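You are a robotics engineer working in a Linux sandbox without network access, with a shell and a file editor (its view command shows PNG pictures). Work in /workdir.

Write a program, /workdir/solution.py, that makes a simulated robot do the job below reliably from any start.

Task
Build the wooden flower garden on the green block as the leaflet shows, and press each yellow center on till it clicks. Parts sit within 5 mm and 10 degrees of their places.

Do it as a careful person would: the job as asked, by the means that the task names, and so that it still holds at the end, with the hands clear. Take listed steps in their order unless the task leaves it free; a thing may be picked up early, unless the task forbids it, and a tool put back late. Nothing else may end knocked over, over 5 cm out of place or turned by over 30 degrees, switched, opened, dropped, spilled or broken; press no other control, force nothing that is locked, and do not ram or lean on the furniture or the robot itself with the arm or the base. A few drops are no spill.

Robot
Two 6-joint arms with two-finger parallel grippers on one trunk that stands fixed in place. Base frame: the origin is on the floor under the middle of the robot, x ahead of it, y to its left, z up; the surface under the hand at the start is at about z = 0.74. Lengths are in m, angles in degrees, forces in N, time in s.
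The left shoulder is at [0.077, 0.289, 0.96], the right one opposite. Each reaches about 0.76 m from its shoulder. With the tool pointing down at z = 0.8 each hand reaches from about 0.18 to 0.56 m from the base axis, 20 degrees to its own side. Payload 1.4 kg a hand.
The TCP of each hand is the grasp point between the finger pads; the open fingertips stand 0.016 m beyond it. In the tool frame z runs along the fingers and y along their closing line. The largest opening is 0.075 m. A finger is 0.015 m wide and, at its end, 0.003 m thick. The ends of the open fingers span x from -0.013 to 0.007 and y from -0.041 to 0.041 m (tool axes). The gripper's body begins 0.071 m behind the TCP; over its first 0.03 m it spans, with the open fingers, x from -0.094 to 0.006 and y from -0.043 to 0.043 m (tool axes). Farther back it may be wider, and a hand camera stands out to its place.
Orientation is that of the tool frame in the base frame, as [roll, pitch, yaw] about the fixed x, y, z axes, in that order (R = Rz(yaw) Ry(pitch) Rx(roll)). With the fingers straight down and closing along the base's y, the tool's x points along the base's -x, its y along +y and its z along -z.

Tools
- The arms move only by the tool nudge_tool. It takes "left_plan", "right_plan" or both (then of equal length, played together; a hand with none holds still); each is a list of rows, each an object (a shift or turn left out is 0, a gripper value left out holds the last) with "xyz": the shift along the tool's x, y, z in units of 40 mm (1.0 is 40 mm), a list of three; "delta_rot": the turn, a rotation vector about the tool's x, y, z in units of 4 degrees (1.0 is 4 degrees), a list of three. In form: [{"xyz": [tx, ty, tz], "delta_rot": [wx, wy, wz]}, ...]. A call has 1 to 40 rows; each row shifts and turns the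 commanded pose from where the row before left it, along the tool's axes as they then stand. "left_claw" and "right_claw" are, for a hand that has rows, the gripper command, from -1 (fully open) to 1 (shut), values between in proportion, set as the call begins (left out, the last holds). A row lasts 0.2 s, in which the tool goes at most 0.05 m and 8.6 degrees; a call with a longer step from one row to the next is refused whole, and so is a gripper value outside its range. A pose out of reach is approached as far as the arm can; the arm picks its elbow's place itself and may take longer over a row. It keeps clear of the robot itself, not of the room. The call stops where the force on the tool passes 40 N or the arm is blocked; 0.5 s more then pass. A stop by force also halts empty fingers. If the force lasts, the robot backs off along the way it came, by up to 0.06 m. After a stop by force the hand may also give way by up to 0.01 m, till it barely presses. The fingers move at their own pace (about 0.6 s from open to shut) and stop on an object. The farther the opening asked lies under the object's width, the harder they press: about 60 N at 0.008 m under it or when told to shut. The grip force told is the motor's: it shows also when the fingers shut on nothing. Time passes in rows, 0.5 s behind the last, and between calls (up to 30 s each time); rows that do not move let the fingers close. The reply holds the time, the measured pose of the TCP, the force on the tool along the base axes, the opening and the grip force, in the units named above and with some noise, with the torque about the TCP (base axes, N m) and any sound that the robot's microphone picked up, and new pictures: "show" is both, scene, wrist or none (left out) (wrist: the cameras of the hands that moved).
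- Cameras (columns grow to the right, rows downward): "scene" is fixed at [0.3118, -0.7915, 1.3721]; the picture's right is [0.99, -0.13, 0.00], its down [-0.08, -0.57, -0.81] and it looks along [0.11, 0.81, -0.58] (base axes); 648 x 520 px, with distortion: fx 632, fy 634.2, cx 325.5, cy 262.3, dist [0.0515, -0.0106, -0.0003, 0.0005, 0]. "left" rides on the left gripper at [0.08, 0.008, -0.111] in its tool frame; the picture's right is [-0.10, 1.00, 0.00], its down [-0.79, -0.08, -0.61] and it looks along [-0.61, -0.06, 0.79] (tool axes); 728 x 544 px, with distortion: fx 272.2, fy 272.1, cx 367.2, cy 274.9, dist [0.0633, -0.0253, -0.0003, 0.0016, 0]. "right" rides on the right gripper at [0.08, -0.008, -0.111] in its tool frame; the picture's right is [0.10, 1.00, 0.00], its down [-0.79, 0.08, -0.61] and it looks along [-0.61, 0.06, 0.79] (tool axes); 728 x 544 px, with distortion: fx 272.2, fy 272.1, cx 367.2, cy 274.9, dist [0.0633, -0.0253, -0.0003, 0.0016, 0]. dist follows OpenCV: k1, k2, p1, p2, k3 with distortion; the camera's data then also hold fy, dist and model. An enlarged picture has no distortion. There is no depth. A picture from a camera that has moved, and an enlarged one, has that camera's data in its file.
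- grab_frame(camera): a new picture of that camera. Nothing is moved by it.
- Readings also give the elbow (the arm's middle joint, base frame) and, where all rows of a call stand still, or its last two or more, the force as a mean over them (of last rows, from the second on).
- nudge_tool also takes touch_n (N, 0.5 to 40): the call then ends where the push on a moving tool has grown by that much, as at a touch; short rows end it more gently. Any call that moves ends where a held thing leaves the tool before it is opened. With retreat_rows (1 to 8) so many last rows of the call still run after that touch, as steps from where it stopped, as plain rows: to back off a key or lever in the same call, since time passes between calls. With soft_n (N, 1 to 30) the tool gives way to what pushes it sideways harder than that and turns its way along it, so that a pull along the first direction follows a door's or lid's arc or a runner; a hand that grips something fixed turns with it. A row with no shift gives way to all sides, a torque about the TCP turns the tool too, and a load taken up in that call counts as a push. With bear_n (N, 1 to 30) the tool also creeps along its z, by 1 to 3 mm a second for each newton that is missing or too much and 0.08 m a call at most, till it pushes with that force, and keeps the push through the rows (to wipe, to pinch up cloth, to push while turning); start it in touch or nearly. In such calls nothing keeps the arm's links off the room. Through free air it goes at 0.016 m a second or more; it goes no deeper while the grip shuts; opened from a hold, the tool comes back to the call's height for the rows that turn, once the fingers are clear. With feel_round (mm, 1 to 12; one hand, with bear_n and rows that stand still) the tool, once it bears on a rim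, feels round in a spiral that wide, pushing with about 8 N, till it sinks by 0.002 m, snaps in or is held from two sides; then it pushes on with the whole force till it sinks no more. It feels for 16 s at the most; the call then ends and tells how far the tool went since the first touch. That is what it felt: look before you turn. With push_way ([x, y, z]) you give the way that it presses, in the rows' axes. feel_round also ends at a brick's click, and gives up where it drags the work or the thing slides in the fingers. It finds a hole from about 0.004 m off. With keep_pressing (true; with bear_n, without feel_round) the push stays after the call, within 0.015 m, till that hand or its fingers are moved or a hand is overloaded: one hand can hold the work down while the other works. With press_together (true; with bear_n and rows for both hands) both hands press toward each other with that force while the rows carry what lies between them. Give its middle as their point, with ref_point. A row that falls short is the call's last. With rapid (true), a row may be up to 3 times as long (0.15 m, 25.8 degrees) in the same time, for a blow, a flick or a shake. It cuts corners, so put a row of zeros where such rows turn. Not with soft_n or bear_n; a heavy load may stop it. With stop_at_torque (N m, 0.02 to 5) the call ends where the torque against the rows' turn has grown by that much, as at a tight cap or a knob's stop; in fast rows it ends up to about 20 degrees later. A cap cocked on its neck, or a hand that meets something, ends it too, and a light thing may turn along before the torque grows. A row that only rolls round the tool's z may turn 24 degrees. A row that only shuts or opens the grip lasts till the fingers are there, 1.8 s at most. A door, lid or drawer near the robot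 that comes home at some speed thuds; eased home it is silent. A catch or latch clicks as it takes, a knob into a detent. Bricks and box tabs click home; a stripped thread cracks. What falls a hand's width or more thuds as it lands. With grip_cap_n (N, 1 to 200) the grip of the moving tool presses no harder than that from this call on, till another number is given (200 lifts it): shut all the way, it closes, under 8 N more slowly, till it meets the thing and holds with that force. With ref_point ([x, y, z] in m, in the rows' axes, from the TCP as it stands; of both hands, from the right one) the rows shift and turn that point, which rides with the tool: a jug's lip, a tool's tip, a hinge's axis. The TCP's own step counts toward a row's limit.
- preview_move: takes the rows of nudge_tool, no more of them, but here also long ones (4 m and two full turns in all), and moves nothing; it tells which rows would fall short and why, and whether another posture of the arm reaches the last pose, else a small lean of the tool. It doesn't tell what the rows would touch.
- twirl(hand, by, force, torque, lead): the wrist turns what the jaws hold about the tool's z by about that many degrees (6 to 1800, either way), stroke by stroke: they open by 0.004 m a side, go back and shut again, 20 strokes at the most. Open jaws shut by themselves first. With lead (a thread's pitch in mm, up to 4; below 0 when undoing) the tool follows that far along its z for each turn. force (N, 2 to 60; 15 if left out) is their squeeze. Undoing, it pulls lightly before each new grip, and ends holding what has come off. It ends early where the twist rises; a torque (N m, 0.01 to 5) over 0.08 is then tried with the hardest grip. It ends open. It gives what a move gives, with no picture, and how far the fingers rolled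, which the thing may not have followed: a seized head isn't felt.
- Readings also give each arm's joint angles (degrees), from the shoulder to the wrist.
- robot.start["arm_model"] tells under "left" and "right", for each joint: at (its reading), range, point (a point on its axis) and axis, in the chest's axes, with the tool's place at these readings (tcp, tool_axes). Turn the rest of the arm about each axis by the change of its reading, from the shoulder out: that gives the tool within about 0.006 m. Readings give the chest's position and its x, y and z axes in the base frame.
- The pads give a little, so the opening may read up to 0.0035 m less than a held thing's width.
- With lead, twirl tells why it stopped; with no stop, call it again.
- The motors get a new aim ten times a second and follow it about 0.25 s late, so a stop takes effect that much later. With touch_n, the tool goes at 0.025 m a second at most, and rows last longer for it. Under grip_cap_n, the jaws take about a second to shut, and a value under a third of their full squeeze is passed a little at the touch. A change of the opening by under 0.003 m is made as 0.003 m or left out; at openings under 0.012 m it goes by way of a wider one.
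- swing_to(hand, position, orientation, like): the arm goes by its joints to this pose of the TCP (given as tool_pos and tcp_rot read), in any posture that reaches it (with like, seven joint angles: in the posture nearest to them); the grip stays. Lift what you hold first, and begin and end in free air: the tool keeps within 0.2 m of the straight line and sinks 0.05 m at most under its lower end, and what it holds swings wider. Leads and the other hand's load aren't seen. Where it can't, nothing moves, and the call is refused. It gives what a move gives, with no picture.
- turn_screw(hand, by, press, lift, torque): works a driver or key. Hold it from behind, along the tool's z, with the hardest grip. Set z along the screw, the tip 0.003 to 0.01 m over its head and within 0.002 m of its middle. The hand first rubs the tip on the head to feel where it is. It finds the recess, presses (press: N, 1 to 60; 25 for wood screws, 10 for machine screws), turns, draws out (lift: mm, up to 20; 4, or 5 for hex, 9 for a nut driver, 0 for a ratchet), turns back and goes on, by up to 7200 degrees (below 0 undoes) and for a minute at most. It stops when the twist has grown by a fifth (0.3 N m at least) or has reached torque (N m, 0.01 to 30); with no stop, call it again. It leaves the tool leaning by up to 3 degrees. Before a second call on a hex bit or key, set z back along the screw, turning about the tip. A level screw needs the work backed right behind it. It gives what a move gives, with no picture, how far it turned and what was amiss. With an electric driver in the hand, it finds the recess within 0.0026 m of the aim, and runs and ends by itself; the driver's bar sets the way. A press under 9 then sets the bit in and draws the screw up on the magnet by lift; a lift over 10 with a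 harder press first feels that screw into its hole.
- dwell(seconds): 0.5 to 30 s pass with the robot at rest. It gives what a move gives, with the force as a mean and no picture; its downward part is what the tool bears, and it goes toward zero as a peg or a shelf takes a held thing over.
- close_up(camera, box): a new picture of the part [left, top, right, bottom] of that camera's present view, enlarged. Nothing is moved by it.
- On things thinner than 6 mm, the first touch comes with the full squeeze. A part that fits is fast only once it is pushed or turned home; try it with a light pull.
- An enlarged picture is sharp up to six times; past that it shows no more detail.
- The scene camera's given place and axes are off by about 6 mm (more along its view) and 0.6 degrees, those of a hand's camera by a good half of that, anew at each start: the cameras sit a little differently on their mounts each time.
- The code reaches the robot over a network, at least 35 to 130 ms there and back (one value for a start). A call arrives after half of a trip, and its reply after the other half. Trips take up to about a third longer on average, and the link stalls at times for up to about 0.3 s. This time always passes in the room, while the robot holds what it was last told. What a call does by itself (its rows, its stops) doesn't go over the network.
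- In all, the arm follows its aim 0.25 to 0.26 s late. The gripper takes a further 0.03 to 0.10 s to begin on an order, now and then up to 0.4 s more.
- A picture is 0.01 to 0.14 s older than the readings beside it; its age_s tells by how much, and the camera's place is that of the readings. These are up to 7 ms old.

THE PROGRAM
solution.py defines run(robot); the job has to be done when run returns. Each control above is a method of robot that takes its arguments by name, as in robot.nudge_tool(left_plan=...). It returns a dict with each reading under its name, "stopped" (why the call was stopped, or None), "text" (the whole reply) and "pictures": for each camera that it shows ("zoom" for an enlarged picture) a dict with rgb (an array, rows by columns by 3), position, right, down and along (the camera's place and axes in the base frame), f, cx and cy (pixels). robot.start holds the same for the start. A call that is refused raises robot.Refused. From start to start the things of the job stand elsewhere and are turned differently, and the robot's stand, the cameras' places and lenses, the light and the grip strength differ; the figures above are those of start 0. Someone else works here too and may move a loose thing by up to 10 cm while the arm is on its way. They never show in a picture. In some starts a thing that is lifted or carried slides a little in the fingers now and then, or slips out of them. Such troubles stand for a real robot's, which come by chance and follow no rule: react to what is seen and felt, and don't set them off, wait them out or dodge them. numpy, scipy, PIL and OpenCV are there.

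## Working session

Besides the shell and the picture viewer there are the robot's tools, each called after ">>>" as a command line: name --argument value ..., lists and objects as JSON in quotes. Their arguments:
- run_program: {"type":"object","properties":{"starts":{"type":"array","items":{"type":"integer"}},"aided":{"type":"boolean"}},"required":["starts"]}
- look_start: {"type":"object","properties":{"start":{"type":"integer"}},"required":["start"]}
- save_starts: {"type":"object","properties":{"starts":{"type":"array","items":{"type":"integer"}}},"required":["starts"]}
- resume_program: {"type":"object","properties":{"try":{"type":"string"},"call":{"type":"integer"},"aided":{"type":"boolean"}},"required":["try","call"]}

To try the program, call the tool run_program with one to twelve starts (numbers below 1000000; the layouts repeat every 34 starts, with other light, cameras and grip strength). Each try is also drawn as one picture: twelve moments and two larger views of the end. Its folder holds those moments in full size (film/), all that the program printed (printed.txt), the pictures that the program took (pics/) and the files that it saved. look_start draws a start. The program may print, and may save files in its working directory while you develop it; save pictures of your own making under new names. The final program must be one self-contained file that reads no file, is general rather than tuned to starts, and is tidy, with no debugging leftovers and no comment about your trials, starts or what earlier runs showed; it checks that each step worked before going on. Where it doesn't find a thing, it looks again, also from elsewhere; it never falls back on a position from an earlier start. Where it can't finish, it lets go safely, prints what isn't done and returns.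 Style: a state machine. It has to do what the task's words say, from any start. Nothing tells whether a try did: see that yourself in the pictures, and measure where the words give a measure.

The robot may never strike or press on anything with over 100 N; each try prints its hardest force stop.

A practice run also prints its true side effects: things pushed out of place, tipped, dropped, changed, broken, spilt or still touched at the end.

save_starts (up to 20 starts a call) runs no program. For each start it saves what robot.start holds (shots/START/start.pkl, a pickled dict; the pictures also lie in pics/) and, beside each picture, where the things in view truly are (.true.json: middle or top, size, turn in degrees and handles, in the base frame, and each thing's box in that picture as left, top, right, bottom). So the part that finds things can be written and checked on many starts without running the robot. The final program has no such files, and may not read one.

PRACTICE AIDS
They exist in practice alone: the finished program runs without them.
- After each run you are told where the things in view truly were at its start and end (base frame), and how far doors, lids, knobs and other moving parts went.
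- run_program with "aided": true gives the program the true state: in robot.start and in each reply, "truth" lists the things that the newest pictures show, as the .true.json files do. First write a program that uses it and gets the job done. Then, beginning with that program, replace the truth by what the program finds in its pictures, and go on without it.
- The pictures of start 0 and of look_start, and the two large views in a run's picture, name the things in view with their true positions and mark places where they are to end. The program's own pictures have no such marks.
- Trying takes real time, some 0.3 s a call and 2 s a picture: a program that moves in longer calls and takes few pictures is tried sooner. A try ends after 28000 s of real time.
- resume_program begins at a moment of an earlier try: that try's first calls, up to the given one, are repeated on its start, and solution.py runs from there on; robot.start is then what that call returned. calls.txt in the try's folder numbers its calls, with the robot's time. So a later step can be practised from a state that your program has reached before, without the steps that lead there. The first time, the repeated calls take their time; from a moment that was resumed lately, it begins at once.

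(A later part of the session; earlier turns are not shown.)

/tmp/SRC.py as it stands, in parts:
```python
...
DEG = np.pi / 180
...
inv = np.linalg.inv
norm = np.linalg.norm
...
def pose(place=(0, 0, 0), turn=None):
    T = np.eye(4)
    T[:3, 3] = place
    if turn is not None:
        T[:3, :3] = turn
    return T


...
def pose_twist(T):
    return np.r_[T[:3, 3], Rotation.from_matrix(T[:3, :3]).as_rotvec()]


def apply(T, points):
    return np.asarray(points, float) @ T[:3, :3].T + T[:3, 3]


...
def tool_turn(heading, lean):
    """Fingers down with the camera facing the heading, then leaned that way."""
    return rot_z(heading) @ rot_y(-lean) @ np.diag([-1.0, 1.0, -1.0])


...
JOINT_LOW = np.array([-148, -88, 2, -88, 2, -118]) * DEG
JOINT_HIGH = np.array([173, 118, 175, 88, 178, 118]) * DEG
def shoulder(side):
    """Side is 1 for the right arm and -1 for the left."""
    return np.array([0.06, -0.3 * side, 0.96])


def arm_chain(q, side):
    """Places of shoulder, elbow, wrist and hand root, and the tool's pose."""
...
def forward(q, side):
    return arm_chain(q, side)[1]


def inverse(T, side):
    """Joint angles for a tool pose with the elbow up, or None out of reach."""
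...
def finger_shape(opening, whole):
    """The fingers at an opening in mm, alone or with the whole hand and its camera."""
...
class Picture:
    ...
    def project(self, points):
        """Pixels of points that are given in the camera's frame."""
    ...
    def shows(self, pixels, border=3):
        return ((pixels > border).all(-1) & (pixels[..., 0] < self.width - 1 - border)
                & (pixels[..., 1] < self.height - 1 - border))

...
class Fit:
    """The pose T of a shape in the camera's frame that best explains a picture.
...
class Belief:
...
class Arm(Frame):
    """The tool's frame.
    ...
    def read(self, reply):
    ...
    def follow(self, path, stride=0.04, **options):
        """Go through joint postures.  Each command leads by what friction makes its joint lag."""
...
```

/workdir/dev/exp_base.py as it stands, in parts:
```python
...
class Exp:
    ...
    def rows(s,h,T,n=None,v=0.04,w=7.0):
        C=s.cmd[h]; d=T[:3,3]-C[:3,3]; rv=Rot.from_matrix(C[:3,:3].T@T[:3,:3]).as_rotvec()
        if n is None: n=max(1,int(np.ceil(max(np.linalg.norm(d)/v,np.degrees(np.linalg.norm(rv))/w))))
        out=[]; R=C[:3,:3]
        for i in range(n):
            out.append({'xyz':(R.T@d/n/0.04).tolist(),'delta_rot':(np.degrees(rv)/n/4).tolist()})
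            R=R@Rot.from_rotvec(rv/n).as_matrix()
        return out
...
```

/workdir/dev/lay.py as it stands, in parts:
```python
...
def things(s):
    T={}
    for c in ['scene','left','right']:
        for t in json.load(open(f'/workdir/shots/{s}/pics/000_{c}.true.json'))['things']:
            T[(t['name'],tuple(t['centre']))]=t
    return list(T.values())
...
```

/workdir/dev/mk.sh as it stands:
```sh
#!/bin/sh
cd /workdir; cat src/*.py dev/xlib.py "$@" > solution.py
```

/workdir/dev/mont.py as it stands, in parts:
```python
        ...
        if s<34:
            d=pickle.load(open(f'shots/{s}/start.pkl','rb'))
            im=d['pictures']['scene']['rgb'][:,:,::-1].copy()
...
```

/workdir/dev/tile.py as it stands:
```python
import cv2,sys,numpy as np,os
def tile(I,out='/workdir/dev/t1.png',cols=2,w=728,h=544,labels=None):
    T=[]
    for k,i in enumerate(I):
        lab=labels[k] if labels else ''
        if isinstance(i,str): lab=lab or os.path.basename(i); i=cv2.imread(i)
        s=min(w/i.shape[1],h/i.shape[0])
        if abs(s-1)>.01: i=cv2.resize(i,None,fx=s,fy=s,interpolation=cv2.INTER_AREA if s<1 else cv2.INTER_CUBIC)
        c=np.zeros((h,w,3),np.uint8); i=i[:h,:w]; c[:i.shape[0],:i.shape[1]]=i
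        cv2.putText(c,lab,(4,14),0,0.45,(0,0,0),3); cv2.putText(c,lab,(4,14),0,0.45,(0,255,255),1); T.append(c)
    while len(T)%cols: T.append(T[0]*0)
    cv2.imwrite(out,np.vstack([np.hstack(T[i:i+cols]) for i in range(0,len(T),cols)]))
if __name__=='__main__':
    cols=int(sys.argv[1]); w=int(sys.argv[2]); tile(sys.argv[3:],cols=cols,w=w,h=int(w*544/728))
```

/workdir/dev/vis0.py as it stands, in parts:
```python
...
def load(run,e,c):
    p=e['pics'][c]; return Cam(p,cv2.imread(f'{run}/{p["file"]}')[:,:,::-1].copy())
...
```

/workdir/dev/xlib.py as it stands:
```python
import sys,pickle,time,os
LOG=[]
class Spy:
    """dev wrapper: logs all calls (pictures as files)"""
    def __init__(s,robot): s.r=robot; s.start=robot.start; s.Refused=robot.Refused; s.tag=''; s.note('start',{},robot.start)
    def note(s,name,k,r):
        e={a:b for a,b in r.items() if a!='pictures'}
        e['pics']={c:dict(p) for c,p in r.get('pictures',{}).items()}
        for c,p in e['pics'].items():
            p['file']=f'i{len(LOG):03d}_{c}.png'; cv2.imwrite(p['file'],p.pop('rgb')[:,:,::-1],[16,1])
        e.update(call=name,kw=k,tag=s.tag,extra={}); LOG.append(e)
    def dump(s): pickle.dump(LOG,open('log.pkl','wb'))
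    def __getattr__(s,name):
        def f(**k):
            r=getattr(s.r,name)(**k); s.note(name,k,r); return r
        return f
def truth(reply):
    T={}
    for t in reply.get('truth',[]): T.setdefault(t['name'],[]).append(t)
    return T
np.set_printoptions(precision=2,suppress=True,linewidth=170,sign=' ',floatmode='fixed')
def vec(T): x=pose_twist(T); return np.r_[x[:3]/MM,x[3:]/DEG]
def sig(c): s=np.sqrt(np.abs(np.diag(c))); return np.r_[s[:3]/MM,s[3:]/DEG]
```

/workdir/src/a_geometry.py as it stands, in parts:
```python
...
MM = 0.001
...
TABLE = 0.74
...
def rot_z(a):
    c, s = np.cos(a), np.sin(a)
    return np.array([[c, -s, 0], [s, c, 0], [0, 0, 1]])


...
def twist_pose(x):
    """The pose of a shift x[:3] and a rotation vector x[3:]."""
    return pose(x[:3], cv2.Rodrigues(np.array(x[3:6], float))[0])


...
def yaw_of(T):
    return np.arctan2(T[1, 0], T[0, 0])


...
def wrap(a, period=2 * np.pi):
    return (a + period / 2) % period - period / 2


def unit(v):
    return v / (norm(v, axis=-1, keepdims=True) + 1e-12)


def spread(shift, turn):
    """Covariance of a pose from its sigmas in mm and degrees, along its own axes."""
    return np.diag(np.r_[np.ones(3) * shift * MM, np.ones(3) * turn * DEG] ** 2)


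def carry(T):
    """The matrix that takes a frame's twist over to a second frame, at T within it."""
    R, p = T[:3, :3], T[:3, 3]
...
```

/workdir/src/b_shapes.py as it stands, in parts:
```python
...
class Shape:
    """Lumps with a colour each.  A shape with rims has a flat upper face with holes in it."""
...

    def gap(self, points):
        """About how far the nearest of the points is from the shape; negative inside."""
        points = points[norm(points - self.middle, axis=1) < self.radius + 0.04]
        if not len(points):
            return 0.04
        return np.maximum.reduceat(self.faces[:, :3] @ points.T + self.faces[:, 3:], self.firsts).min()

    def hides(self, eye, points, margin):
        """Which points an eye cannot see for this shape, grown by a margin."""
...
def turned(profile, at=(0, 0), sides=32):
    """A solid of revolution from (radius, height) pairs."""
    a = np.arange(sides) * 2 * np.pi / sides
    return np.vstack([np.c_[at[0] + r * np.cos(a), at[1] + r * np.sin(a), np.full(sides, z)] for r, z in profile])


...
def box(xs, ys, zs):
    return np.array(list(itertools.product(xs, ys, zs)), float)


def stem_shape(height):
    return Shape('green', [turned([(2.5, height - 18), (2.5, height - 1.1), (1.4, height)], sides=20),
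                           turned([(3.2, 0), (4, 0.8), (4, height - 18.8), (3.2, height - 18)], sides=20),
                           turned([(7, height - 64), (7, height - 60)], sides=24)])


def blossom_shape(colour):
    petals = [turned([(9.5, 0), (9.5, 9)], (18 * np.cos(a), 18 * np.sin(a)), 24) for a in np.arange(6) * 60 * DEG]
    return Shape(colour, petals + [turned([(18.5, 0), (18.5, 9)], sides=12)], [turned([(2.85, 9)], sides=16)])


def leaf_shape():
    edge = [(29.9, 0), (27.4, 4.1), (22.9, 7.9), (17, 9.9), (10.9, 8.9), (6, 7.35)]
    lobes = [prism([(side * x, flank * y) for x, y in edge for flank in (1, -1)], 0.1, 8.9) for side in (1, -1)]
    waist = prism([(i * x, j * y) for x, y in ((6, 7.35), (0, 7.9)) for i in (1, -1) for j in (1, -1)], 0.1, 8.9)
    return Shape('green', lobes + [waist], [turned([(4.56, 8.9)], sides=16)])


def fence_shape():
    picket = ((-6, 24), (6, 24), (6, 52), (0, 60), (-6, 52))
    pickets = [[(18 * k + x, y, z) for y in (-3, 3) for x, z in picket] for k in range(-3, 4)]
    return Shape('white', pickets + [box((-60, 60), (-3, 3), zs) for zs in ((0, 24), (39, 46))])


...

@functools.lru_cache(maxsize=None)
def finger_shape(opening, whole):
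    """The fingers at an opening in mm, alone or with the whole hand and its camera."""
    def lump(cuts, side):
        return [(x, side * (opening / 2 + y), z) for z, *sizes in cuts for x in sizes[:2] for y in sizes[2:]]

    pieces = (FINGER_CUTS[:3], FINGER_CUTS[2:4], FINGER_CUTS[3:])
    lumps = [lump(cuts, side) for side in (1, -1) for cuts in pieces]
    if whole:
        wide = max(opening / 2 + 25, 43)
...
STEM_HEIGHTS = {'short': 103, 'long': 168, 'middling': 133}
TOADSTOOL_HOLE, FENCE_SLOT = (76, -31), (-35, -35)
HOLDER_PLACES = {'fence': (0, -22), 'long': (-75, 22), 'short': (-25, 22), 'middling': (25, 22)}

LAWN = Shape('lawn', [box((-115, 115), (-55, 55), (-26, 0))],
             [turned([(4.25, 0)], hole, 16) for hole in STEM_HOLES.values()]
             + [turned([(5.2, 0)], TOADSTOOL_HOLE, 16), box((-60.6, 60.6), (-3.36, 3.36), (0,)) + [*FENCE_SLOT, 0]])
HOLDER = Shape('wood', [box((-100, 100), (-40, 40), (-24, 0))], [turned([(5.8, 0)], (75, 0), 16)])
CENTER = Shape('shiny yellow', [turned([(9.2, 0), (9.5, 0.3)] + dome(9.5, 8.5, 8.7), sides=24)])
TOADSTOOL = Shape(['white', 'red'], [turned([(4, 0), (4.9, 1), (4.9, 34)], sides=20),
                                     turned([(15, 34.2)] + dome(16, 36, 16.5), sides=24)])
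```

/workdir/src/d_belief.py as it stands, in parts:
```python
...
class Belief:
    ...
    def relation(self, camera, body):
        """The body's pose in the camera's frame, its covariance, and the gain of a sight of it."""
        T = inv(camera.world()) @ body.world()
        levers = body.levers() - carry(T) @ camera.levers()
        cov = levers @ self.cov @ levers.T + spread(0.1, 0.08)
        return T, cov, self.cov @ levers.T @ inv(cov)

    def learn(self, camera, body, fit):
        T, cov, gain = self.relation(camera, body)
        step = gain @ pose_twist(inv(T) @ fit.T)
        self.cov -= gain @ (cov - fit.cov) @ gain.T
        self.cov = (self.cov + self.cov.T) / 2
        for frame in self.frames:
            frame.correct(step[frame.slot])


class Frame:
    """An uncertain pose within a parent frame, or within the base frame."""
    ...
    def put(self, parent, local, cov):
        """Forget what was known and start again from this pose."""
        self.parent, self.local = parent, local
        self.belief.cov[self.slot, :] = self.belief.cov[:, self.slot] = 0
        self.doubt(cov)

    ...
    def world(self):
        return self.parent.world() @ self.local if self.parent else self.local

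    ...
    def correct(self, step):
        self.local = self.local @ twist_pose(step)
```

```bash
cd /workdir; cat > dev/t.py <<'E'
from devlib import *
from lay import things
L=pickle.load(open('runs/006_start2/log.pkl','rb'))
print([k for k in L[1]])
for i,e in enumerate(L[:9]):
    for c,p in e['pics'].items():
        print(i,c,{k:(np.round(v,4).tolist() if not isinstance(v,str) else v) for k,v in p.items() if k in('position','along','right','f','cx','cy','age_s')})
print(set(round(t['foot_top_z'][0],3) for s in range(34) for t in things(s)))
E
python3 dev/t.py | cut -c1-330 | head -24; cat dev/e2.py | head -30
```

```text
['stopped', 'text', '6.02 times; it has an f, cx and cy of its own', 'truth', 'pics', 'tag', 'hand', 'cmd', 'kw', 'wall']
0 zoom {'position': [0.1846, -0.731, 1.3292], 'right': [0.9407, -0.3391, 0.0], 'along': [0.2756, 0.7646, -0.5826], 'f': 4055.9, 'cx': -134.7, 'cy': -923.7, 'age_s': 0.099}
1 zoom {'position': [0.1846, -0.731, 1.3292], 'right': [0.9407, -0.3391, 0.0], 'along': [0.2756, 0.7646, -0.5826], 'f': 4052.9, 'cx': -177.1, 'cy': -509.9, 'age_s': 0.112}
2 zoom {'position': [0.1846, -0.731, 1.3292], 'right': [0.9407, -0.3391, 0.0], 'along': [0.2756, 0.7646, -0.5826], 'f': 4052.9, 'cx': 483.0, 'cy': -1006.3, 'age_s': 0.069}
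3 zoom {'position': [0.1846, -0.731, 1.3292], 'right': [0.9407, -0.3391, 0.0], 'along': [0.2756, 0.7646, -0.5826], 'f': 4046.9, 'cx': 494.8, 'cy': -732.3, 'age_s': 0.093}
4 zoom {'position': [0.1846, -0.731, 1.3292], 'right': [0.9407, -0.3391, 0.0], 'along': [0.2756, 0.7646, -0.5826], 'f': 4052.9, 'cx': 171.1, 'cy': -873.1, 'age_s': 0.106}
5 zoom {'position': [0.1846, -0.731, 1.3292], 'right': [0.9407, -0.3391, 0.0], 'along': [0.2756, 0.7646, -0.5826], 'f': 4047.8, 'cx': -289.9, 'cy': -511.6, 'age_s': 0.109}
6 zoom {'position': [0.1846, -0.731, 1.3292], 'right': [0.9407, -0.3391, 0.0], 'along': [0.2756, 0.7646, -0.5826], 'f': 2915.1, 'cx': 347.7, 'cy': -499.3, 'age_s': 0.123}
7 zoom {'position': [0.1846, -0.731, 1.3292], 'right': [0.9407, -0.3391, 0.0], 'along': [0.2756, 0.7646, -0.5826], 'f': 4044.1, 'cx': -784.4, 'cy': 168.8, 'age_s': 0.079}
{0.74, 0.746}
import sys; sys.path.insert(0,'/workdir/dev')
from vis0 import Cam
def run(robot):
    E=Exp(robot); h='right'
    TR={}
    for t in robot.start['truth']: TR.setdefault(t['name'],[]).append(np.array(t['centre']))
    def zm(cam,c,X,half,tag):
        u,v=cam.proj(X); asp=cam.h/cam.w
        u=np.clip(u,half,cam.w-half); v=np.clip(v,half*asp,cam.h-half*asp)
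        E.zoom(h,[u-half,v-half*asp,u+half,v+half*asp],tag,cam=c)
    sc=Cam(robot.start['pictures']['scene'])
    for n,zs in(('long stem',(0.79,0.885)),('middling stem',(.785,.85)),('short stem',(.81,)),('wooden toadstool',(.766,)),('picket fence',(.78,))):
        for z in zs: zm(sc,'scene',[*TR[n][0][:2],z],54 if 'fence' not in n else 75,n)
    zm(sc,'scene',[.66,-.14,.79],54,'leaflet')
    E.go('left',tool([0.28,0.40,1.0],20),'park')
    r=E.go(h,tool([.39,-.12,.84],0,0),'a',show='both'); c=Cam(r['pictures'][h]); sc=Cam(r['pictures']['scene'])
    zm(sc,'scene',[.42,-.12,.885],100,'grip'); zm(sc,'scene',[.39,-.12,.845],54,'grip')
    zm(c,h,TR['red blossom'][0],61,'blossom'); zm(c,h,[.475,-.267,.766],61,'toad'); zm(c,h,[.469,.035,.744],61,'leaf'); zm(c,h,[.393,.047,.748],61,'center')
    zm(c,h,[.39,-.12,.83],100,'fingers')
    r=E.go(h,tool([.40,0.0,.82],60,0),'b',show='both'); c=Cam(r['pictures'][h]); sc=Cam(r['pictures']['scene'])
    zm(sc,'scene',[.40,0,.88],100,'grip');
    zm(c,h,[.469,.035,.744],70,'leaf'); zm(c,h,[.393,.047,.748],61,'center'); zm(c,h,[.333,.095,.744],80,'blossom'); zm(c,h,[.3797,-.0391,.766],61,'hole')
    r=E.go(h,tool([.37,-.12,.87],90,0),'c',show='both'); sc=Cam(r['pictures']['scene'])
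    zm(sc,'scene',[.37,-.12,.93],110,'grip')
    r=E.go(h,tool([.46,-.20,.86],-20,10),'d',show='wrist'); c=Cam(r['pictures'][h])
    zm(c,h,[.475,-.267,.766],61,'toad'); zm(c,h,TR['red blossom'][0],80,'blossom')
    r=E.go(h,tool([.50,-.10,.95],-10,20),'e',show='wrist'); c=Cam(r['pictures'][h])
    zm(c,h,[.66,-.14,.79],70,'leaflet')
```

```bash
cd /workdir; cat > dev/e5.py <<'E'
def run(robot):
    B=Belief(); A={h:Arm(robot,B,h) for h in('right','left')}
    rng=np.random.default_rng(1); out=[]
    for h,o in(('right','left'),('left','right')):
        A[o].follow([inverse(pose([.24,-.36*A[o].side,1.05],tool_turn(0,10*DEG)),A[o].side)])
        a=A[h]; a.follow([inverse(pose([.36,-.15*a.side,.98],tool_turn(0.3*a.side,15*DEG)),a.side)])
        k=0
        while k<(260 if h=='right' else 60):
            p=np.array([rng.uniform(.13,.42),a.side*rng.uniform(-.4,.3),rng.uniform(.755,1.05)])
            d=p-shoulder(a.side); T=pose(p,tool_turn(np.arctan2(d[1],d[0])+rng.uniform(-110,110)*DEG,rng.uniform(-20,45)*DEG)); q=inverse(T,a.side)
            if q is None or (q<JOINT_LOW+.03).any() or (q>JOINT_HIGH-.03).any() or q[2]<.4: continue
            if q[0]<45*DEG and p[0]>.25 and rng.random()<.8: continue
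            k+=1; rows=[]; at=a.aim; q0=inverse(at,a.side)
            for s in np.linspace(0,1,9)[1:]:
                n=forward(q0+(q-q0)*s,a.side); st=pose_twist(inv(at)@n); at=n
                rows.append({'xyz':(st[:3]/.04).tolist(),'delta_rot':(st[3:]/(4*DEG)).tolist()})
            r=robot.preview_move(**{h+'_plan':rows}); out.append((a.side,q,q0,r['text']))
    pickle.dump(out,open('probe.pkl','wb'))
E
dev/mk.sh dev/e5.py
```

```text
(no output)
```

>>> run_program --starts '[0]' --aided true

```text
start 0: the program ran to its end; ended at 27 s after 324 calls; force stops 0; side effects: none; picture: runs/009_start0/film.png
truly, at the start (base frame, m): lawn block middle [0.384, -0.113, 0.753], turned -87.0 degrees; short stem middle [0.4, -0.345, 0.797], turned -149.0 degrees; leaf pair middle [0.567, 0.13, 0.744], turned 92.0 degrees; pink blossom middle [0.516, 0.21, 0.744], turned -164.0 degrees; long stem middle [0.443, -0.319, 0.83], turned -149.0 degrees; leaf pair middle [0.378, 0.168, 0.744], turned 109.0 degrees; purple blossom middle [0.292, 0.086, 0.744], turned -86.0 degrees; middling stem middle [0.358, -0.371, 0.812], turned -149.0 degrees; leaf pair middle [0.558, -0.055, 0.744], turned 23.0 degrees; red blossom middle [0.527, -0.13, 0.744], turned 14.0 degrees; picket fence middle [0.356, -0.321, 0.776], turned -149.0 degrees; wooden toadstool middle [0.552, -0.23, 0.766], turned -2.0 degrees; flower center middle [0.268, -0.034, 0.748], turned 86.0 degrees; flower center middle [0.497, -0.029, 0.748], turned 60.0 degrees; flower center middle [0.324, 0.145, 0.748], turned 16.0 degrees; stem block middle [0.367, -0.34, 0.752], turned -149.0 degrees
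truly, at the end (base frame, m): lawn block middle [0.384, -0.113, 0.753], turned -87.0 degrees; short stem middle [0.4, -0.345, 0.797], turned -149.0 degrees; leaf pair middle [0.567, 0.13, 0.744], turned 92.0 degrees; pink blossom middle [0.516, 0.21, 0.744], turned -164.0 degrees; long stem middle [0.443, -0.319, 0.83], turned -149.0 degrees; leaf pair middle [0.378, 0.168, 0.744], turned 109.0 degrees; purple blossom middle [0.292, 0.086, 0.744], turned -86.0 degrees; middling stem middle [0.358, -0.371, 0.812], turned -149.0 degrees; leaf pair middle [0.558, -0.055, 0.744], turned 23.0 degrees; red blossom middle [0.527, -0.13, 0.744], turned 14.0 degrees; picket fence middle [0.356, -0.321, 0.776], turned -149.0 degrees; wooden toadstool middle [0.552, -0.23, 0.766], turned -2.0 degrees; flower center middle [0.268, -0.034, 0.748], turned 86.0 degrees; flower center middle [0.497, -0.029, 0.748], turned 60.0 degrees; flower center middle [0.324, 0.145, 0.748], turned 16.0 degrees; worn pad middle [0.3, 0.345, 0.744], turned 180.0 degrees
```

```bash
cd /workdir; cat > dev/t.py <<'E'
from devlib import *
import re,collections
O=pickle.load(open('runs/009_start0/probe.pkl','rb'))
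print(collections.Counter(re.sub(r'[\d.]+','#',o[3])[:130] for o in O).most_common(8))
bad=np.array(['fall short' in o[3] and 'row 8' in o[3] or bool(re.search(r'rows? .*8',o[3].split('(')[0])) for o in O])
rows=[]
for (sd,q,q0,t),b in zip(O,bad):
    J,T=arm_chain(q,sd); h=apply(T,finger_shape(75,True).points)
    rows.append((b,q[0]/DEG,q[1]/DEG,J[1][0],J[1][1]*sd,J[1][2],J[2][0],J[2][1]*sd,J[2][2],h[:,0].min(),T[2,3]))
rows=np.array(rows); print(bad.sum())
np.set_printoptions(precision=3,linewidth=200)
print(rows[bad][np.argsort(rows[bad][:,1])][:45])
g=rows[~bad]; print(g[np.argsort(-g[:,1])][:12]); print(g[np.argsort(g[:,9])][:8])
E
python3 dev/t.py
```

```text
[('every row is in reach', 239), ("right hand would fall short: row # (row #: the arm would meet the robot's body; short by # m and # degrees; no clear posture reach", 34), ("right hand would fall short: row #, # (row #: the arm would meet the robot's body; short by # m and # degrees; no clear posture re", 29), ("left hand would fall short: row # (row #: the arm would meet the robot's body; short by # m and # degrees; no clear posture reache", 8), ("left hand would fall short: row #, # (row #: the arm would meet the robot's body; short by # m and # degrees; no clear posture rea", 5), ("right hand would fall short: row #, #, # (row #: the arm would meet the robot's body; short by # m and # degrees; no clear posture", 2), ("left hand would fall short: row #, #, # (row #: the arm would meet the robot's body; short by # m and # degrees; no clear posture ", 2), ("right hand would fall short: row #, #, #, # (row #: the arm would meet the robot's body; short by # m and # degrees; no clear post", 1)]
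81
[[  1.000 -51.921 -32.673  -0.016  -0.204   1.182   0.133  -0.394   1.109   0.049   0.863]
 [  1.000 -42.686 -73.147  -0.111  -0.142   1.037   0.073  -0.312   1.065  -0.018   0.835]
 [  1.000 -40.145  -8.360   0.046  -0.288   1.221   0.206  -0.423   1.081   0.115   0.860]
 [  1.000 -37.677  -0.860   0.073  -0.310   1.224   0.203  -0.410   1.032   0.122   0.788]
 [  1.000 -29.846 -45.422  -0.086  -0.216   1.145   0.126  -0.338   1.083   0.062   0.839]
 [  1.000 -25.861  -0.582   0.076  -0.308   1.224   0.210  -0.373   1.021   0.140   0.792]
 [  1.000 -15.364 -38.146  -0.078  -0.262   1.168   0.165  -0.329   1.151   0.095   0.907]
 [  1.000 -10.305 -31.083  -0.054  -0.279   1.186   0.184  -0.323   1.117   0.122   0.871]
 [  1.000 -10.035 -31.819  -0.057  -0.279   1.184   0.149  -0.316   1.044   0.086   0.798]
 [  1.000  -6.934 -44.357  -0.103  -0.280   1.149   0.147  -0.311   1.154   0.055   0.910]
 [  1.000  -3.705 -44.744  -0.105  -0.289   1.148   0.143  -0.305   1.107   0.061   0.861]
 [  1.000  -1.726 -43.736  -0.102  -0.295   1.151   0.150  -0.303   1.154   0.011   0.910]
 [  1.000  -0.572 -33.555  -0.066  -0.299   1.180   0.158  -0.301   1.063   0.053   0.819]
 [  1.000  -0.456 -13.096   0.020  -0.300   1.217   0.212  -0.301   1.053   0.117   0.808]
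 [  1.000   3.983 -68.558  -0.165  -0.316   1.057   0.064  -0.300   1.161   0.002   0.932]
 [  1.000   9.821 -40.995  -0.091  -0.326   1.159   0.157  -0.283   1.145   0.036   0.903]
 [  1.000  11.041 -33.890  -0.065  -0.324   1.179   0.180  -0.277   1.140   0.068   0.898]
 [  1.000  12.826  -6.569   0.050  -0.302   1.222   0.204  -0.267   1.025   0.116   0.791]
 [  1.000  13.220 -20.669  -0.011  -0.317   1.207   0.222  -0.262   1.129   0.077   0.901]
 [  1.000  16.686 -25.928  -0.031  -0.327   1.197   0.210  -0.255   1.208   0.068   0.976]
 [  1.000  20.326  -2.296   0.069  -0.297   1.224   0.190  -0.252   1.007   0.120   0.762]
 [  1.000  21.854 -21.740  -0.012  -0.329   1.205   0.192  -0.247   1.083   0.033   0.848]
 [  1.000  33.120 -73.248  -0.135  -0.427   1.036   0.063  -0.298   1.124   0.005   0.913]
 [  1.000  36.756 -15.230   0.020  -0.330   1.215   0.141  -0.239   1.012   0.066   0.769]
 [  1.000  37.883   5.416   0.095  -0.272   1.223   0.192  -0.197   1.003   0.047   0.760]
 [  1.000  39.155  15.188   0.129  -0.244   1.215   0.226  -0.165   0.996   0.083   0.761]
 [  1.000  43.647 -11.113   0.038  -0.321   1.219   0.190  -0.176   1.081   0.100   0.840]
 [  1.000  45.653 -13.561   0.031  -0.330   1.217   0.148  -0.210   1.029   0.055   0.792]
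 [  1.000  47.239 -19.916   0.013  -0.351   1.208   0.169  -0.182   1.106   0.074   0.878]
 [  1.000  47.425   7.800   0.098  -0.259   1.222   0.187  -0.162   1.006   0.081   0.767]
 [  1.000  50.991   2.578   0.080  -0.275   1.224   0.201  -0.126   1.060   0.147   0.816]
 [  1.000  51.100   8.486   0.097  -0.254   1.221   0.228  -0.092   1.079   0.066   0.843]
 [  1.000  56.185 -16.835   0.029  -0.347   1.213   0.147  -0.170   1.078   0.090   0.840]
 [  1.000  58.474  16.601   0.110  -0.219   1.213   0.202  -0.069   1.032   0.111   0.810]
 [  1.000  59.248  -6.379   0.055  -0.308   1.222   0.123  -0.193   1.008   0.049   0.772]
 [  1.000  59.470  38.116   0.153  -0.142   1.168   0.252   0.026   1.008   0.127   0.765]
 [  1.000  59.713   5.690   0.083  -0.260   1.223   0.195  -0.069   1.102   0.096   0.856]
 [  1.000  60.000  22.731   0.121  -0.194   1.203   0.221  -0.021   1.050   0.140   0.808]
 [  1.000  60.043  24.526   0.125  -0.188   1.200   0.210  -0.039   1.015   0.057   0.775]
 [  1.000  60.148  18.623   0.112  -0.210   1.210   0.205  -0.048   1.040   0.134   0.829]
 [  1.000  60.170  -6.945   0.054  -0.310   1.222   0.168  -0.112   1.116   0.079   0.874]
 [  1.000  60.514  25.052   0.125  -0.185   1.199   0.225  -0.008   1.050   0.152   0.825]
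 [  1.000  61.560   0.746   0.071  -0.279   1.224   0.165  -0.106   1.067   0.080   0.823]
 [  1.000  62.774  46.704   0.157  -0.111   1.141   0.266   0.100   1.056   0.096   0.837]
 [  1.000  62.867  24.995   0.120  -0.183   1.199   0.203  -0.021   1.024   0.089   0.780]]
[[  0.000  86.725   3.674   0.062  -0.263   1.223   0.076  -0.014   1.189   0.009   0.957]
 [  0.000  86.524  12.847   0.065  -0.221   1.217   0.080   0.030   1.206  -0.029   0.972]
 [  0.000  85.061  29.926   0.073  -0.149   1.189   0.094   0.093   1.121   0.028   0.906]
 [  0.000  84.754 -18.494   0.054  -0.363   1.210   0.077  -0.115   1.173   0.007   0.949]
 [  0.000  83.159   4.474   0.065  -0.260   1.223   0.095  -0.012   1.187   0.023   0.957]
 [  0.000  82.912  20.694   0.074  -0.188   1.207   0.102   0.034   1.089   0.011   0.871]
 [  0.000  81.727  28.851   0.081  -0.154   1.191   0.118   0.095   1.189   0.039   0.947]
 [  0.000  81.519  43.630   0.090  -0.100   1.151   0.127   0.149   1.147   0.033   0.924]
 [  0.000  80.901  30.651   0.084  -0.147   1.187   0.124   0.098   1.146   0.028   0.918]
 [  0.000  80.559 -12.294   0.054  -0.336   1.218   0.094  -0.094   1.279  -0.021   1.042]
 [  0.000  80.241  42.410   0.094  -0.105   1.155   0.136   0.143   1.176   0.010   0.934]
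 [  0.000  79.488  46.073   0.098  -0.093   1.143   0.142   0.145   1.214   0.088   0.990]]
[[  0.000  86.524  12.847   0.065  -0.221   1.217   0.080   0.030   1.206  -0.029   0.972]
 [  0.000  80.559 -12.294   0.054  -0.336   1.218   0.094  -0.094   1.279  -0.021   1.042]
 [  0.000  78.039 -18.189   0.047  -0.361   1.211   0.099  -0.115   1.227  -0.008   0.993]
 [  0.000 -52.512 -56.173  -0.061  -0.142   1.107   0.074  -0.319   1.226  -0.003   1.007]
 [  0.000  84.754 -18.494   0.054  -0.363   1.210   0.077  -0.115   1.173   0.007   0.949]
 [  0.000  86.725   3.674   0.062  -0.263   1.223   0.076  -0.014   1.189   0.009   0.957]
 [  0.000  80.241  42.410   0.094  -0.105   1.155   0.136   0.143   1.176   0.010   0.934]
 [  0.000  82.912  20.694   0.074  -0.188   1.207   0.102   0.034   1.089   0.011   0.871]]
```

```bash
cd /workdir; cat > dev/t.py <<'E'
from devlib import *
O=pickle.load(open('runs/009_start0/probe.pkl','rb'))
bad=np.array(['fall short' in o[3] for o in O])
H=finger_shape(75,True).cloud
np.set_printoptions(precision=3,linewidth=200)
for zb in(.93,.97,1.0,1.03):
    v=[]
    for sd,q,q0,t in O:
        h=apply(forward(q,sd),H); h=h[h[:,2]<zb]; k=h[:,0].argmin() if len(h) else None
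        v.append([*(h[k]*[1,sd,1] if len(h) else [1,0,0]),q[0]/DEG,q[1]/DEG])
    v=np.array(v); print(zb,np.sort(v[bad,0])[-10:],np.sort(v[~bad,0])[:10])
    if zb==.97: print(v[bad][np.argsort(-v[bad,0])[:14]]); print(v[~bad][np.argsort(v[~bad,0])[:14]])
E
python3 dev/t.py
```

```text
0.93 [ 0.134  0.140  0.140  0.147  0.152  0.154  0.155  0.158  0.186  1.000] [ 0.011  0.030  0.032  0.049  0.059  0.064  0.071  0.083  0.083  0.091]
0.97 [ 0.123  0.127  0.131  0.132  0.134  0.140  0.140  0.147  0.152  0.154] [ 0.011  0.012  0.028  0.028  0.030  0.033  0.033  0.058  0.059  0.064]
[[  0.154   0.172   0.875  70.131  71.913]
 [  0.152  -0.018   0.874  60.514  25.052]
 [  0.147  -0.039   0.913  50.991   2.578]
 [  0.140  -0.334   0.842 -25.861  -0.582]
 [  0.140  -0.011   0.883  60.000  22.731]
 [  0.134  -0.040   0.862  60.148  18.623]
 [  0.132   0.054   0.870  68.653  25.009]
 [  0.131  -0.065   0.859  69.067  27.601]
 [  0.127   0.040   0.849  59.470  38.116]
 [  0.123  -0.446   0.872 -37.677  -0.860]
 [  0.122  -0.395   0.966 -10.305 -31.083]
 [  0.121  -0.281   0.961  16.686 -25.928]
 [  0.120  -0.235   0.831  20.326  -2.296]
 [  0.119   0.093   0.909  66.660  39.632]]
[[  0.011   0.046   0.901  82.912  20.694]
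 [  0.012  -0.164   0.969  78.579 -30.427]
 [  0.028   0.086   0.952  80.901  30.651]
 [  0.028   0.062   0.945  85.061  29.926]
 [  0.030  -0.080   0.925  79.371  -1.741]
 [  0.033   0.148   0.967  81.519  43.630]
 [  0.033  -0.356   0.961 -48.206 -53.426]
 [  0.058  -0.014   0.968  73.062  10.738]
 [  0.059  -0.434   0.921 -39.770 -18.834]
 [  0.064   0.031   0.911  72.482  19.297]
 [  0.065  -0.177   0.970  84.754 -18.494]
 [  0.071  -0.005   0.918  71.132  23.535]
 [  0.076  -0.075   0.969  83.159   4.474]
 [  0.077  -0.363   0.970   8.491 -40.038]]
1.0 [ 0.123  0.127  0.131  0.132  0.134  0.140  0.140  0.147  0.152  0.154] [-0.012  0.011  0.012  0.018  0.021  0.026  0.027  0.028  0.028  0.030]
1.03 [ 0.123  0.127  0.131  0.132  0.134  0.140  0.140  0.147  0.152  0.154] [-0.029  0.003  0.006  0.010  0.011  0.012  0.016  0.023  0.026  0.028]
```

```bash
cd /workdir; cat > dev/t.py <<'E'
from devlib import *
import re
O=pickle.load(open('runs/009_start0/probe.pkl','rb'))
bad=np.array(['fall short' in o[3] for o in O])
H=finger_shape(75,True).cloud
np.set_printoptions(precision=3,linewidth=200)
best=[]
for xb in np.arange(.06,.16,.01):
  for zb in np.arange(.80,.92,.01):
    for yb in(.3,.35,.4,.45):
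      d=[]
      for sd,q,q0,t in O:
        h=apply(forward(q,sd),H[::7]); e=np.c_[h[:,0]-xb,abs(h[:,1])-yb,h[:,2]-zb]; d.append((norm(np.maximum(e,0),axis=1)+np.minimum(e.max(1),0)).min())
      d=np.array(d)
      for m in(0,.01,.02,.03): best.append((((d<m)!=bad).sum(),((d>=m)&bad).sum(),xb,zb,yb,m))
best.sort(); print(np.array(best[:6]))
_,_,xb,zb,yb,m=best[0]
for sd,q,q0,t in O:
    T=forward(q,sd); h=apply(T,H); e=np.c_[h[:,0]-xb,abs(h[:,1])-yb,h[:,2]-zb]; d=(norm(np.maximum(e,0),axis=1)+np.minimum(e.max(1),0)); k=d.argmin()
    if (d[k]<m)!=('fall short' in t): print('%.3f'%d[k],h[k]*[1,sd,1],H[k],np.round(q/DEG),re.findall(r'short by [\d.]+',t))
E
python3 dev/t.py | head -40
```

```text
[[ 22.000   9.000   0.140   0.850   0.350   0.030]
 [ 22.000   9.000   0.140   0.850   0.400   0.030]
 [ 22.000   9.000   0.140   0.850   0.450   0.030]
 [ 22.000  11.000   0.150   0.870   0.400   0.010]
 [ 22.000  11.000   0.150   0.870   0.450   0.010]
 [ 23.000   9.000   0.150   0.860   0.400   0.020]]
0.018 [ 0.158 -0.327  0.833] [ 0.108  0.024 -0.140] [ 18.000   9.000 159.000 -10.000  74.000 -34.000] []
0.012 [ 0.151  0.050  0.855] [ 0.108  0.024 -0.100] [ 67.000  62.000  60.000  54.000  91.000  11.000] []
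0.065 [ 0.184 -0.228  0.898] [ 0.006  0.038  0.016] [ 33.000 -73.000 157.000  58.000 108.000  22.000] ['short by 0.017']
0.028 [ 0.143  0.119  0.877] [ 0.090 -0.018 -0.100] [ 62.000  58.000  67.000  56.000  88.000  68.000] []
0.073 [ 0.206 -0.314  0.881] [ 0.006 -0.038  0.016] [ 11.000 -34.000 147.000  49.000 100.000  29.000] ['short by 0.008']
0.022 [ 0.057  0.016  0.872] [ 0.108 -0.024 -0.100] [  83.000   21.000  111.000   21.000  124.000   47.000] []
0.011 [ 0.104  0.128  0.861] [ 0.108 -0.024 -0.100] [ 66.000  61.000  64.000  56.000  90.000  69.000] []
0.043 [ 0.107 -0.312  0.893] [ 0.006  0.038  0.016] [ -7.000 -44.000 147.000  74.000  83.000 -66.000] ['short by 0.014']
0.110 [ 0.129 -0.274  0.960] [-0.005  0.038  0.016] [ 17.000 -26.000 127.000  86.000  94.000 -26.000] ['short by 0.006']
0.026 [ 0.159  0.037  0.867] [-0.036  0.045 -0.016] [ 75.000  37.000  87.000  62.000  99.000 -58.000] []
0.019 [ 0.151 -0.174  0.865] [ 0.006  0.038  0.016] [  48.000   -9.000  135.000   62.000   67.000 -109.000] []
0.065 [ 0.108 -0.228  0.915] [ 0.006  0.038  0.016] [  4.000 -69.000 148.000  75.000  68.000 -38.000] ['short by 0.027']
0.027 [ 0.163  0.105  0.864] [ 0.007  0.050 -0.028] [  71.000   24.000  109.000   24.000  104.000   29.000] []
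0.028 [ 0.168 -0.110  0.757] [ 0.006 -0.038  0.016] [  47.000   31.000  124.000   36.000   78.000   50.000] []
0.002 [ 0.112  0.069  0.852] [ 0.108 -0.024 -0.100] [  73.000   33.000   96.000   35.000  129.000   65.000] []
0.025 [ 0.165 -0.023  0.851] [ 0.006  0.038  0.016] [  55.000   15.000  115.000   53.000   87.000   41.000] []
0.009 [ 0.131 -0.210  0.859] [ 0.006  0.038  0.016] [ 40.000 -22.000 146.000  53.000  89.000 -20.000] []
0.043 [ 0.127 -0.272  0.893] [ 0.006  0.038  0.016] [ -2.000 -44.000 147.000  69.000  88.000 -15.000] ['short by 0.026']
0.010 [ 0.130 -0.008  0.860] [ 0.108 -0.024 -0.100] [  49.000   33.000  118.000   29.000   88.000   73.000] []
0.019 [ 0.138 -0.344  0.869] [ 0.108 -0.024 -0.100] [ 10.000   8.000 150.000  19.000  89.000 -13.000] []
0.020 [ 0.160  0.133  0.842] [ 0.108  0.024 -0.140] [ 71.000  73.000  39.000  40.000  95.000   9.000] []
0.012 [ 0.137 -0.043  0.862] [ 0.006  0.038  0.016] [ 73.000  11.000 115.000  50.000  80.000 -69.000] []
0.040 [ 0.122 -0.353  0.890] [ 0.006 -0.038  0.016] [-15.000 -38.000 146.000  73.000  84.000 -96.000] ['short by 0.023']
0.003 [ 0.138  0.044  0.853] [ 0.108 -0.024 -0.100] [  61.000   34.000  102.000   28.000  106.000   43.000] []
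0.037 [ 0.102 -0.278  0.887] [ 0.006  0.038  0.016] [ 10.000 -41.000 148.000  72.000  92.000  55.000] ['short by 0.012']
0.028 [ 0.141  0.064  0.878] [ 0.006 -0.038  0.016] [ 79.000  -2.000 134.000  10.000 110.000  24.000] []
0.034 [ 0.132 -0.287  0.884] [-0.005 -0.038  0.016] [ 13.000 -21.000 142.000  67.000  95.000 -30.000] ['short by 0.004']
```

```bash
cd /workdir
python3 - <<'E'
import re
p='src/b_shapes.py'; s=open(p).read()
s=s.replace("""HOLDER_PLACES = {'fence': (0, -22), 'long': (-75, 22), 'short': (-25, 22), 'middling': (25, 22)}
""","""HOLDER_HOLES, HOLDER_SLOT = ((-75, 22), (-25, 22), (25, 22), (75, 22)), (0, -22)
""").replace("[turned([(5.8, 0)], (75, 0), 16)])","[turned([(5.4, 0)], HOLDER_HOLES[-1], 16)])")
s+='''TRUNK = Shape('dark', [box((-200, 135), (-450, 450), (600, 870))]
              + [box((0, 135), (y - 70, y + 70), (870, 990)) for y in (-300, 300)])
'''
open(p,'w').write(s)
p='src/d_belief.py'; s=open(p).read()
s=s.replace('''    def learn(self, camera, body, fit):
        T, cov, gain = self.relation(camera, body)
        step = gain @ pose_twist(inv(T) @ fit.T)
        self.cov -= gain @ (cov - fit.cov) @ gain.T
        self.cov = (self.cov + self.cov.T) / 2
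        for frame in self.frames:
            frame.correct(step[frame.slot])
''','''    def learn(self, camera, body, fit, for_good=True):
        """Take in a fit; if not for good, it moves the estimates but makes them no surer."""
        T, cov, gain = self.relation(camera, body)
        step = gain @ pose_twist(inv(T) @ fit.T)
        for frame in self.frames:
            frame.correct(step[frame.slot])
        if for_good:
            self.cov -= gain @ (cov - fit.cov) @ gain.T
            self.cov = (self.cov + self.cov.T) / 2
''')
open(p,'w').write(s)
p='src/a_geometry.py'; s=open(p).read()
s=s.replace('''    return np.diag(np.r_[np.ones(3) * shift * MM, np.ones(3) * turn * DEG] ** 2)''','''    return np.diag(np.r_[np.ones(3) * shift * MM, np.ones(3) * turn * DEG] ** 2)


def at_mm(x=0, y=0, z=0, yaw=0):
    return pose(np.array([x, y, z]) * MM, rot_z(yaw))''')
open(p,'w').write(s)
E
cat > src/f_things.py <<'E'

# --------------------------------------------------------------------------
# The things of the job
# --------------------------------------------------------------------------

LAWN_DEPTH, HOLDER_DEPTH = 20, 18
CELL = 2 * MM


class Rest:
    """A way in which a shape can lie on the table, and its coloured footprint from above."""

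    def __init__(self, shape, colour, turn, symmetry):
        self.symmetry = symmetry
        self.T = pose([0, 0, TABLE - (shape.points @ turn[2]).min()], turn)
        lumps = [apply(self.T, shape.points[lump]) for lump, own in zip(shape.lumps, shape.colours) if own == colour]
        corners = np.vstack(lumps)
        middle = (corners.min(0) + corners.max(0)) / 2
        self.T[:2, 3] -= middle[:2]
        self.height = (middle[2] + corners[:, 2].max()) / 2
        self.lumps = [(lump - middle)[:, :2] for lump in lumps]
        self.reach = max(norm(lump, axis=1).max() for lump in self.lumps)
        steps = int(np.ceil(2 * np.pi / symmetry * self.reach / (7 * MM)))
        self.yaws = np.arange(steps) * 2 * np.pi / symmetry / steps

    @functools.lru_cache(maxsize=None)
    def stamp(self, yaw):
        """A filter that answers 1 where the colour fills the footprint and not the band around it."""
        half = int(self.reach / CELL) + 7
        inside = np.zeros((2 * half + 1, 2 * half + 1), np.uint8)
        for lump in self.lumps:
            cells = lump @ rot_z(yaw)[:2, :2].T / CELL + half
            cv2.fillConvexPoly(inside, cv2.convexHull(np.int32(cells[:, ::-1] * 8)), 1, shift=3)
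        away = cv2.distanceTransform(1 - inside, cv2.DIST_L2, 3)
        band = (away > 2) & (away < 6)
        return np.float32(inside / inside.sum() - band / band.sum())


class Kind:
    """What things of a kind share.  Symmetry is the number of equal turns about the upright axis.

    A hold is the place of the finger pads (mm), the hand's heading (degrees) and the width (mm).
    """

    def __init__(self, shape, colour, symmetry, holds=(), lying=()):
        self.shape, self.colour, self.symmetry, self.holds = shape, colour, symmetry, holds
        self.rests = [Rest(shape, colour, np.eye(3), symmetry)] + [Rest(shape, colour, turn, 1) for turn in lying]


ROUND = 24
KINDS = {
    'lawn': Kind(LAWN, 'lawn', 1),
    'holder': Kind(HOLDER, 'wood', 1),
    'fence': Kind(fence_shape(), 'white', 2, [((x, 0, 47), 0, 6) for x in (-54, -36, -18, 0, 18)]),
    'toadstool': Kind(TOADSTOOL, 'red', ROUND, [((0, 0, 36), 0, 32)]),
    'leaf': Kind(leaf_shape(), 'green', 2, [((0, 0, 8), 90, 60), ((-17, 0, 8), 0, 20), ((17, 0, 8), 0, 20)]),
    'center': Kind(CENTER, 'shiny yellow', ROUND, [((0, 0, 8), 0, 19)]),
    **{name + ' stem': Kind(stem_shape(height), 'green', ROUND, [((0, 0, height - 36), 0, 8)])
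       for name, height in STEM_HEIGHTS.items()},
    **{colour + ' blossom': Kind(blossom_shape(colour), colour, 6, [((0, 0, 8), 90, 55)])
       for colour in ('pink', 'purple', 'red')},
}


class Thing(Frame):
    """A block or part.  Its parent is the hand or thing that carries it; on the table it has none."""

    def __init__(self, belief, name):
        super().__init__(belief)
        self.name, self.kind, self.shape = name, KINDS[name], KINDS[name].shape
        self.eyes = []

    @property
    def found(self):
        return bool(self.eyes) and (not isinstance(self.parent, Thing) or self.parent.found)

    @property
    def certain(self):
        """Seen from two places well apart, which rules out a likeness printed on the leaflet."""
        return self.found and norm(np.ptp(self.eyes, axis=0)) > 0.04

    def lay(self, T, shift=50, turn=20):
        """Believe it to lie on the table at T, give or take so many mm and degrees."""
        lever = carry(pose(apply(T, self.shape.middle) * -1 + T[:3, 3], T[:3, :3]))
        self.put(None, T, lever @ spread([shift, shift, 0.2], [0.15, 0.15, turn]) @ lever.T)

    def cloud(self):
        return apply(self.world(), self.shape.cloud)
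E
cat > src/g_sight.py <<'E'

# --------------------------------------------------------------------------
# Seeing: keeping the belief in step with the pictures
# --------------------------------------------------------------------------

SEARCH_X, SEARCH_Y = np.arange(0.12, 0.78, CELL), np.arange(-0.68, 0.48, CELL)


class Hand(Arm):
    """An arm with its camera, whose true mount is found from how the fingers show."""

    def __init__(self, robot, belief, name):
        super().__init__(robot, belief, name)
        picture = Picture(robot.start['pictures'][name])
        self.camera = Frame(belief)
        self.camera.put(self, inv(self.told) @ picture.told, spread(3, 0.35))
        guess, cov, _ = belief.relation(self.camera, self)
        palm = Shape('dark', [box((-99, 9), (-70, 70), (-100, -42))])
        fit = Fit(picture, finger_shape(round(self.opening / MM), False), guess, cov, [(palm, guess)])
        if fit.support > 0.5:
            belief.learn(self.camera, self, fit)

    @property
    def shape(self):
        return finger_shape(round(self.opening / MM), True)


class View:
    """One picture of a hand's camera, held against the believed things."""

    def __init__(self, hand, data, things):
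        self.hand, self.picture, self.things = hand, Picture(data), things
        self.belief, self.camera = hand.belief, hand.camera

    def screens(self, thing):
        back = inv(self.camera.world())
        others = [other for other in self.things if other.found and other is not thing]
        return [(other.shape, back @ other.world()) for other in (self.hand, *others)]

    def sees(self, points, screens):
        """Which points of the camera's frame are in the picture and behind no screen."""
        free = self.picture.shows(self.picture.project(points)) & (points[:, 2] > 0.02)
        for screen, place in screens:
            back = inv(place)
            free[free] = ~screen.hides(back[:3, 3], apply(back, points[free]), 0.5 * MM)
        return free

    def filled(self, thing):
        """The share of a thing that is in sight, and the share of that which shows its colour."""
        T, shape = inv(self.camera.world()) @ thing.world(), thing.shape
        points = apply(T, shape.core(thing.kind.colour))
        free = self.sees(points + unit(points) * -4 * MM, self.screens(thing))
        if not free.any():
            return 0.0, 0.0
        columns, rows = np.int32(self.picture.project(points[free]) + 0.5).T
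        return free.mean(), self.picture.mask(thing.kind.colour)[rows, columns].mean()

    def fit(self, thing, restarts=0):
        """The best fit of a thing near where it is believed to be, or None."""
        guess, cov, _ = self.belief.relation(self.camera, thing)
        screens, dice = self.screens(thing), np.random.default_rng(0)
        best = Fit(self.picture, thing.shape, guess, cov, screens)
        for _ in range(restarts if best.support > 0.25 else 0):
            if best.support > 0.95:
                break
            lever = carry(pose(-thing.shape.middle))
            start = best.T @ twist_pose(dice.multivariate_normal(np.zeros(6), best.cov * 100))
            best = max(best, Fit(self.picture, thing.shape, guess, cov, screens, start), key=lambda fit: fit.count)
        change = pose_twist(inv(guess) @ best.T)
        return best if best.support > 0.66 and best.count >= 9 and change @ inv(cov) @ change < 45 else None

    def observe(self, thing, restarts=0):
        fit = self.fit(thing, restarts)
        if fit and norm(pose_twist(inv(fit.guess) @ fit.T)[3:5]) > 1.5 * DEG:
            self.belief.learn(self.camera, thing, fit, for_good=False)
            fit = self.fit(thing) or fit
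        if fit:
            self.belief.learn(self.camera, thing, fit)
            thing.eyes.append(self.camera.world()[:3, 3])
        return fit

    def candidates(self, thing, rest):
        """Poses on the table at which a thing's colour shows in the form of its footprint."""
        picture, back = self.picture, inv(self.camera.world())
        mask = np.float32(picture.mask(thing.kind.colour))
        for other in self.things:
            if other.found and other is not thing and other.kind.colour == thing.kind.colour:
                pixels = picture.project(apply(back @ other.world(), other.shape.points))
                for lump in other.shape.lumps:
                    cv2.fillConvexPoly(mask, cv2.convexHull(np.int32(np.clip(pixels[lump], -3000, 3000))), 0)
        grid = apply(back, np.stack(np.meshgrid(SEARCH_X, SEARCH_Y, [rest.height], indexing='ij'), -1)[:, :, 0])
        above = cv2.remap(mask, np.float32(picture.project(grid)), None, cv2.INTER_LINEAR) * (grid[..., 2] > 0.03)
        answers = np.array([cv2.filter2D(above, -1, rest.stamp(yaw), borderType=cv2.BORDER_CONSTANT)
                            for yaw in rest.yaws])
        best = answers.max(0)
        for _ in range(4):
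            i, j = np.unravel_index(best.argmax(), best.shape)
            if best[i, j] < 0.42:
                return
            yaw = rest.yaws[answers[:, i, j].argmax()]
            yield [pose([SEARCH_X[i], SEARCH_Y[j], 0], rot_z(yaw + flip)) @ rest.T
                   for flip in ((0, np.pi) if rest.symmetry == 1 else (0,))]
            cv2.circle(best, (int(j), int(i)), int(rest.reach / CELL) + 2, 0, -1)

    def choose(self, thing, settings, restarts=0):
        """Of several ways to set a thing down in the belief, keep the one that the picture bears out best."""
        rated = []
        for setting in settings:
            setting()
            fit = self.fit(thing, restarts)
            if fit:
                rated.append((fit.count * fit.support, setting, fit))
        if not rated:
            return False
        _, setting, fit = max(rated, key=lambda entry: entry[0])
        setting()
        self.belief.learn(self.camera, thing, fit, for_good=False)
        sight, coloured = self.filled(thing)
        return sight > 0.5 and coloured > 0.6 and bool(self.observe(thing))

    def find(self, thing):
        """Search the table for a thing whose place is not known."""
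        for rest in thing.kind.rests:
            for poses in self.candidates(thing, rest):
                if self.choose(thing, [functools.partial(thing.lay, T, 5, 6) for T in poses], 3):
                    return True
        return False
E
python3 - <<'E'
p='/workdir/src/b_shapes.py'; s=open(p).read()
s=s.replace('''    def gap(self, points):''','''    @functools.lru_cache(maxsize=None)
    def core(self, colour):
        """Points a little way inside the lumps of a colour, towards their tops."""
        lumps = [self.points[lump] for lump, own in zip(self.lumps, self.colours) if own == colour]
        dice = np.random.default_rng(0)
        return np.vstack([dice.dirichlet(np.full(len(lump), 2.5 / len(lump)), 120 // len(lumps)) @ lump * 0.85
                          + lump.mean(0) * 0.15 for lump in lumps])

    def gap(self, points):''')
open(p,'w').write(s)
E
cat > dev/t.py <<'E'
from devlib import *
from lay import things
class R: pass
NAMES=['lawn','holder','pink blossom','purple blossom','red blossom','toadstool','leaf','leaf','leaf','center','center','center']
TN={'lawn':'lawn block','holder':'stem block','toadstool':'wooden toadstool','leaf':'leaf pair','center':'flower center'}
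for s in map(int,sys.argv[1:]):
    r=R(); r.start=pickle.load(open(f'shots/{s}/start.pkl','rb')); t0=time.time()
    B=Belief(); H=[Hand(r,B,h) for h in('right','left')]; TH=[Thing(B,n) for n in NAMES]
    for h in H:
        v=View(h,r.start['pictures'][h.name],TH)
        for t in TH:
            if t.found: v.observe(t,3)
            else: v.find(t)
    TR=things(s); out=[]
    for t in TH:
        if not t.found: out.append(t.name[:4]+':-'); continue
        c=[x for x in TR if x['name']==TN.get(t.name,t.name)]
        if not c: out.append(t.name[:4]+':?'); continue
        W=t.world(); x=min(c,key=lambda x:norm(x['centre'][:2]-W[:2,3]))
        out.append('%s:%.0f/%.0f%s'%(t.name[:4],norm(x['centre'][:2]-W[:2,3])/MM,wrap(yaw_of(W)-x['yaw']*DEG,2*np.pi/t.kind.symmetry)/DEG,'*'*t.certain))
    print(s,'%.0fs'%(time.time()-t0),' '.join(out))
E
python3 dev/t.py 0 1 2 3
```

```text
Traceback (most recent call last):
  File "/workdir/dev/t.py", line 20, in <module>
    out.append('%s:%.0f/%.0f%s'%(t.name[:4],norm(x['centre'][:2]-W[:2,3])/MM,wrap(yaw_of(W)-x['yaw']*DEG,2*np.pi/t.kind.symmetry)/DEG,'*'*t.certain))
                                                                                                                                      ~~~^~~~~~~~~~
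TypeError: can't multiply sequence by non-int of type 'numpy.bool'
```

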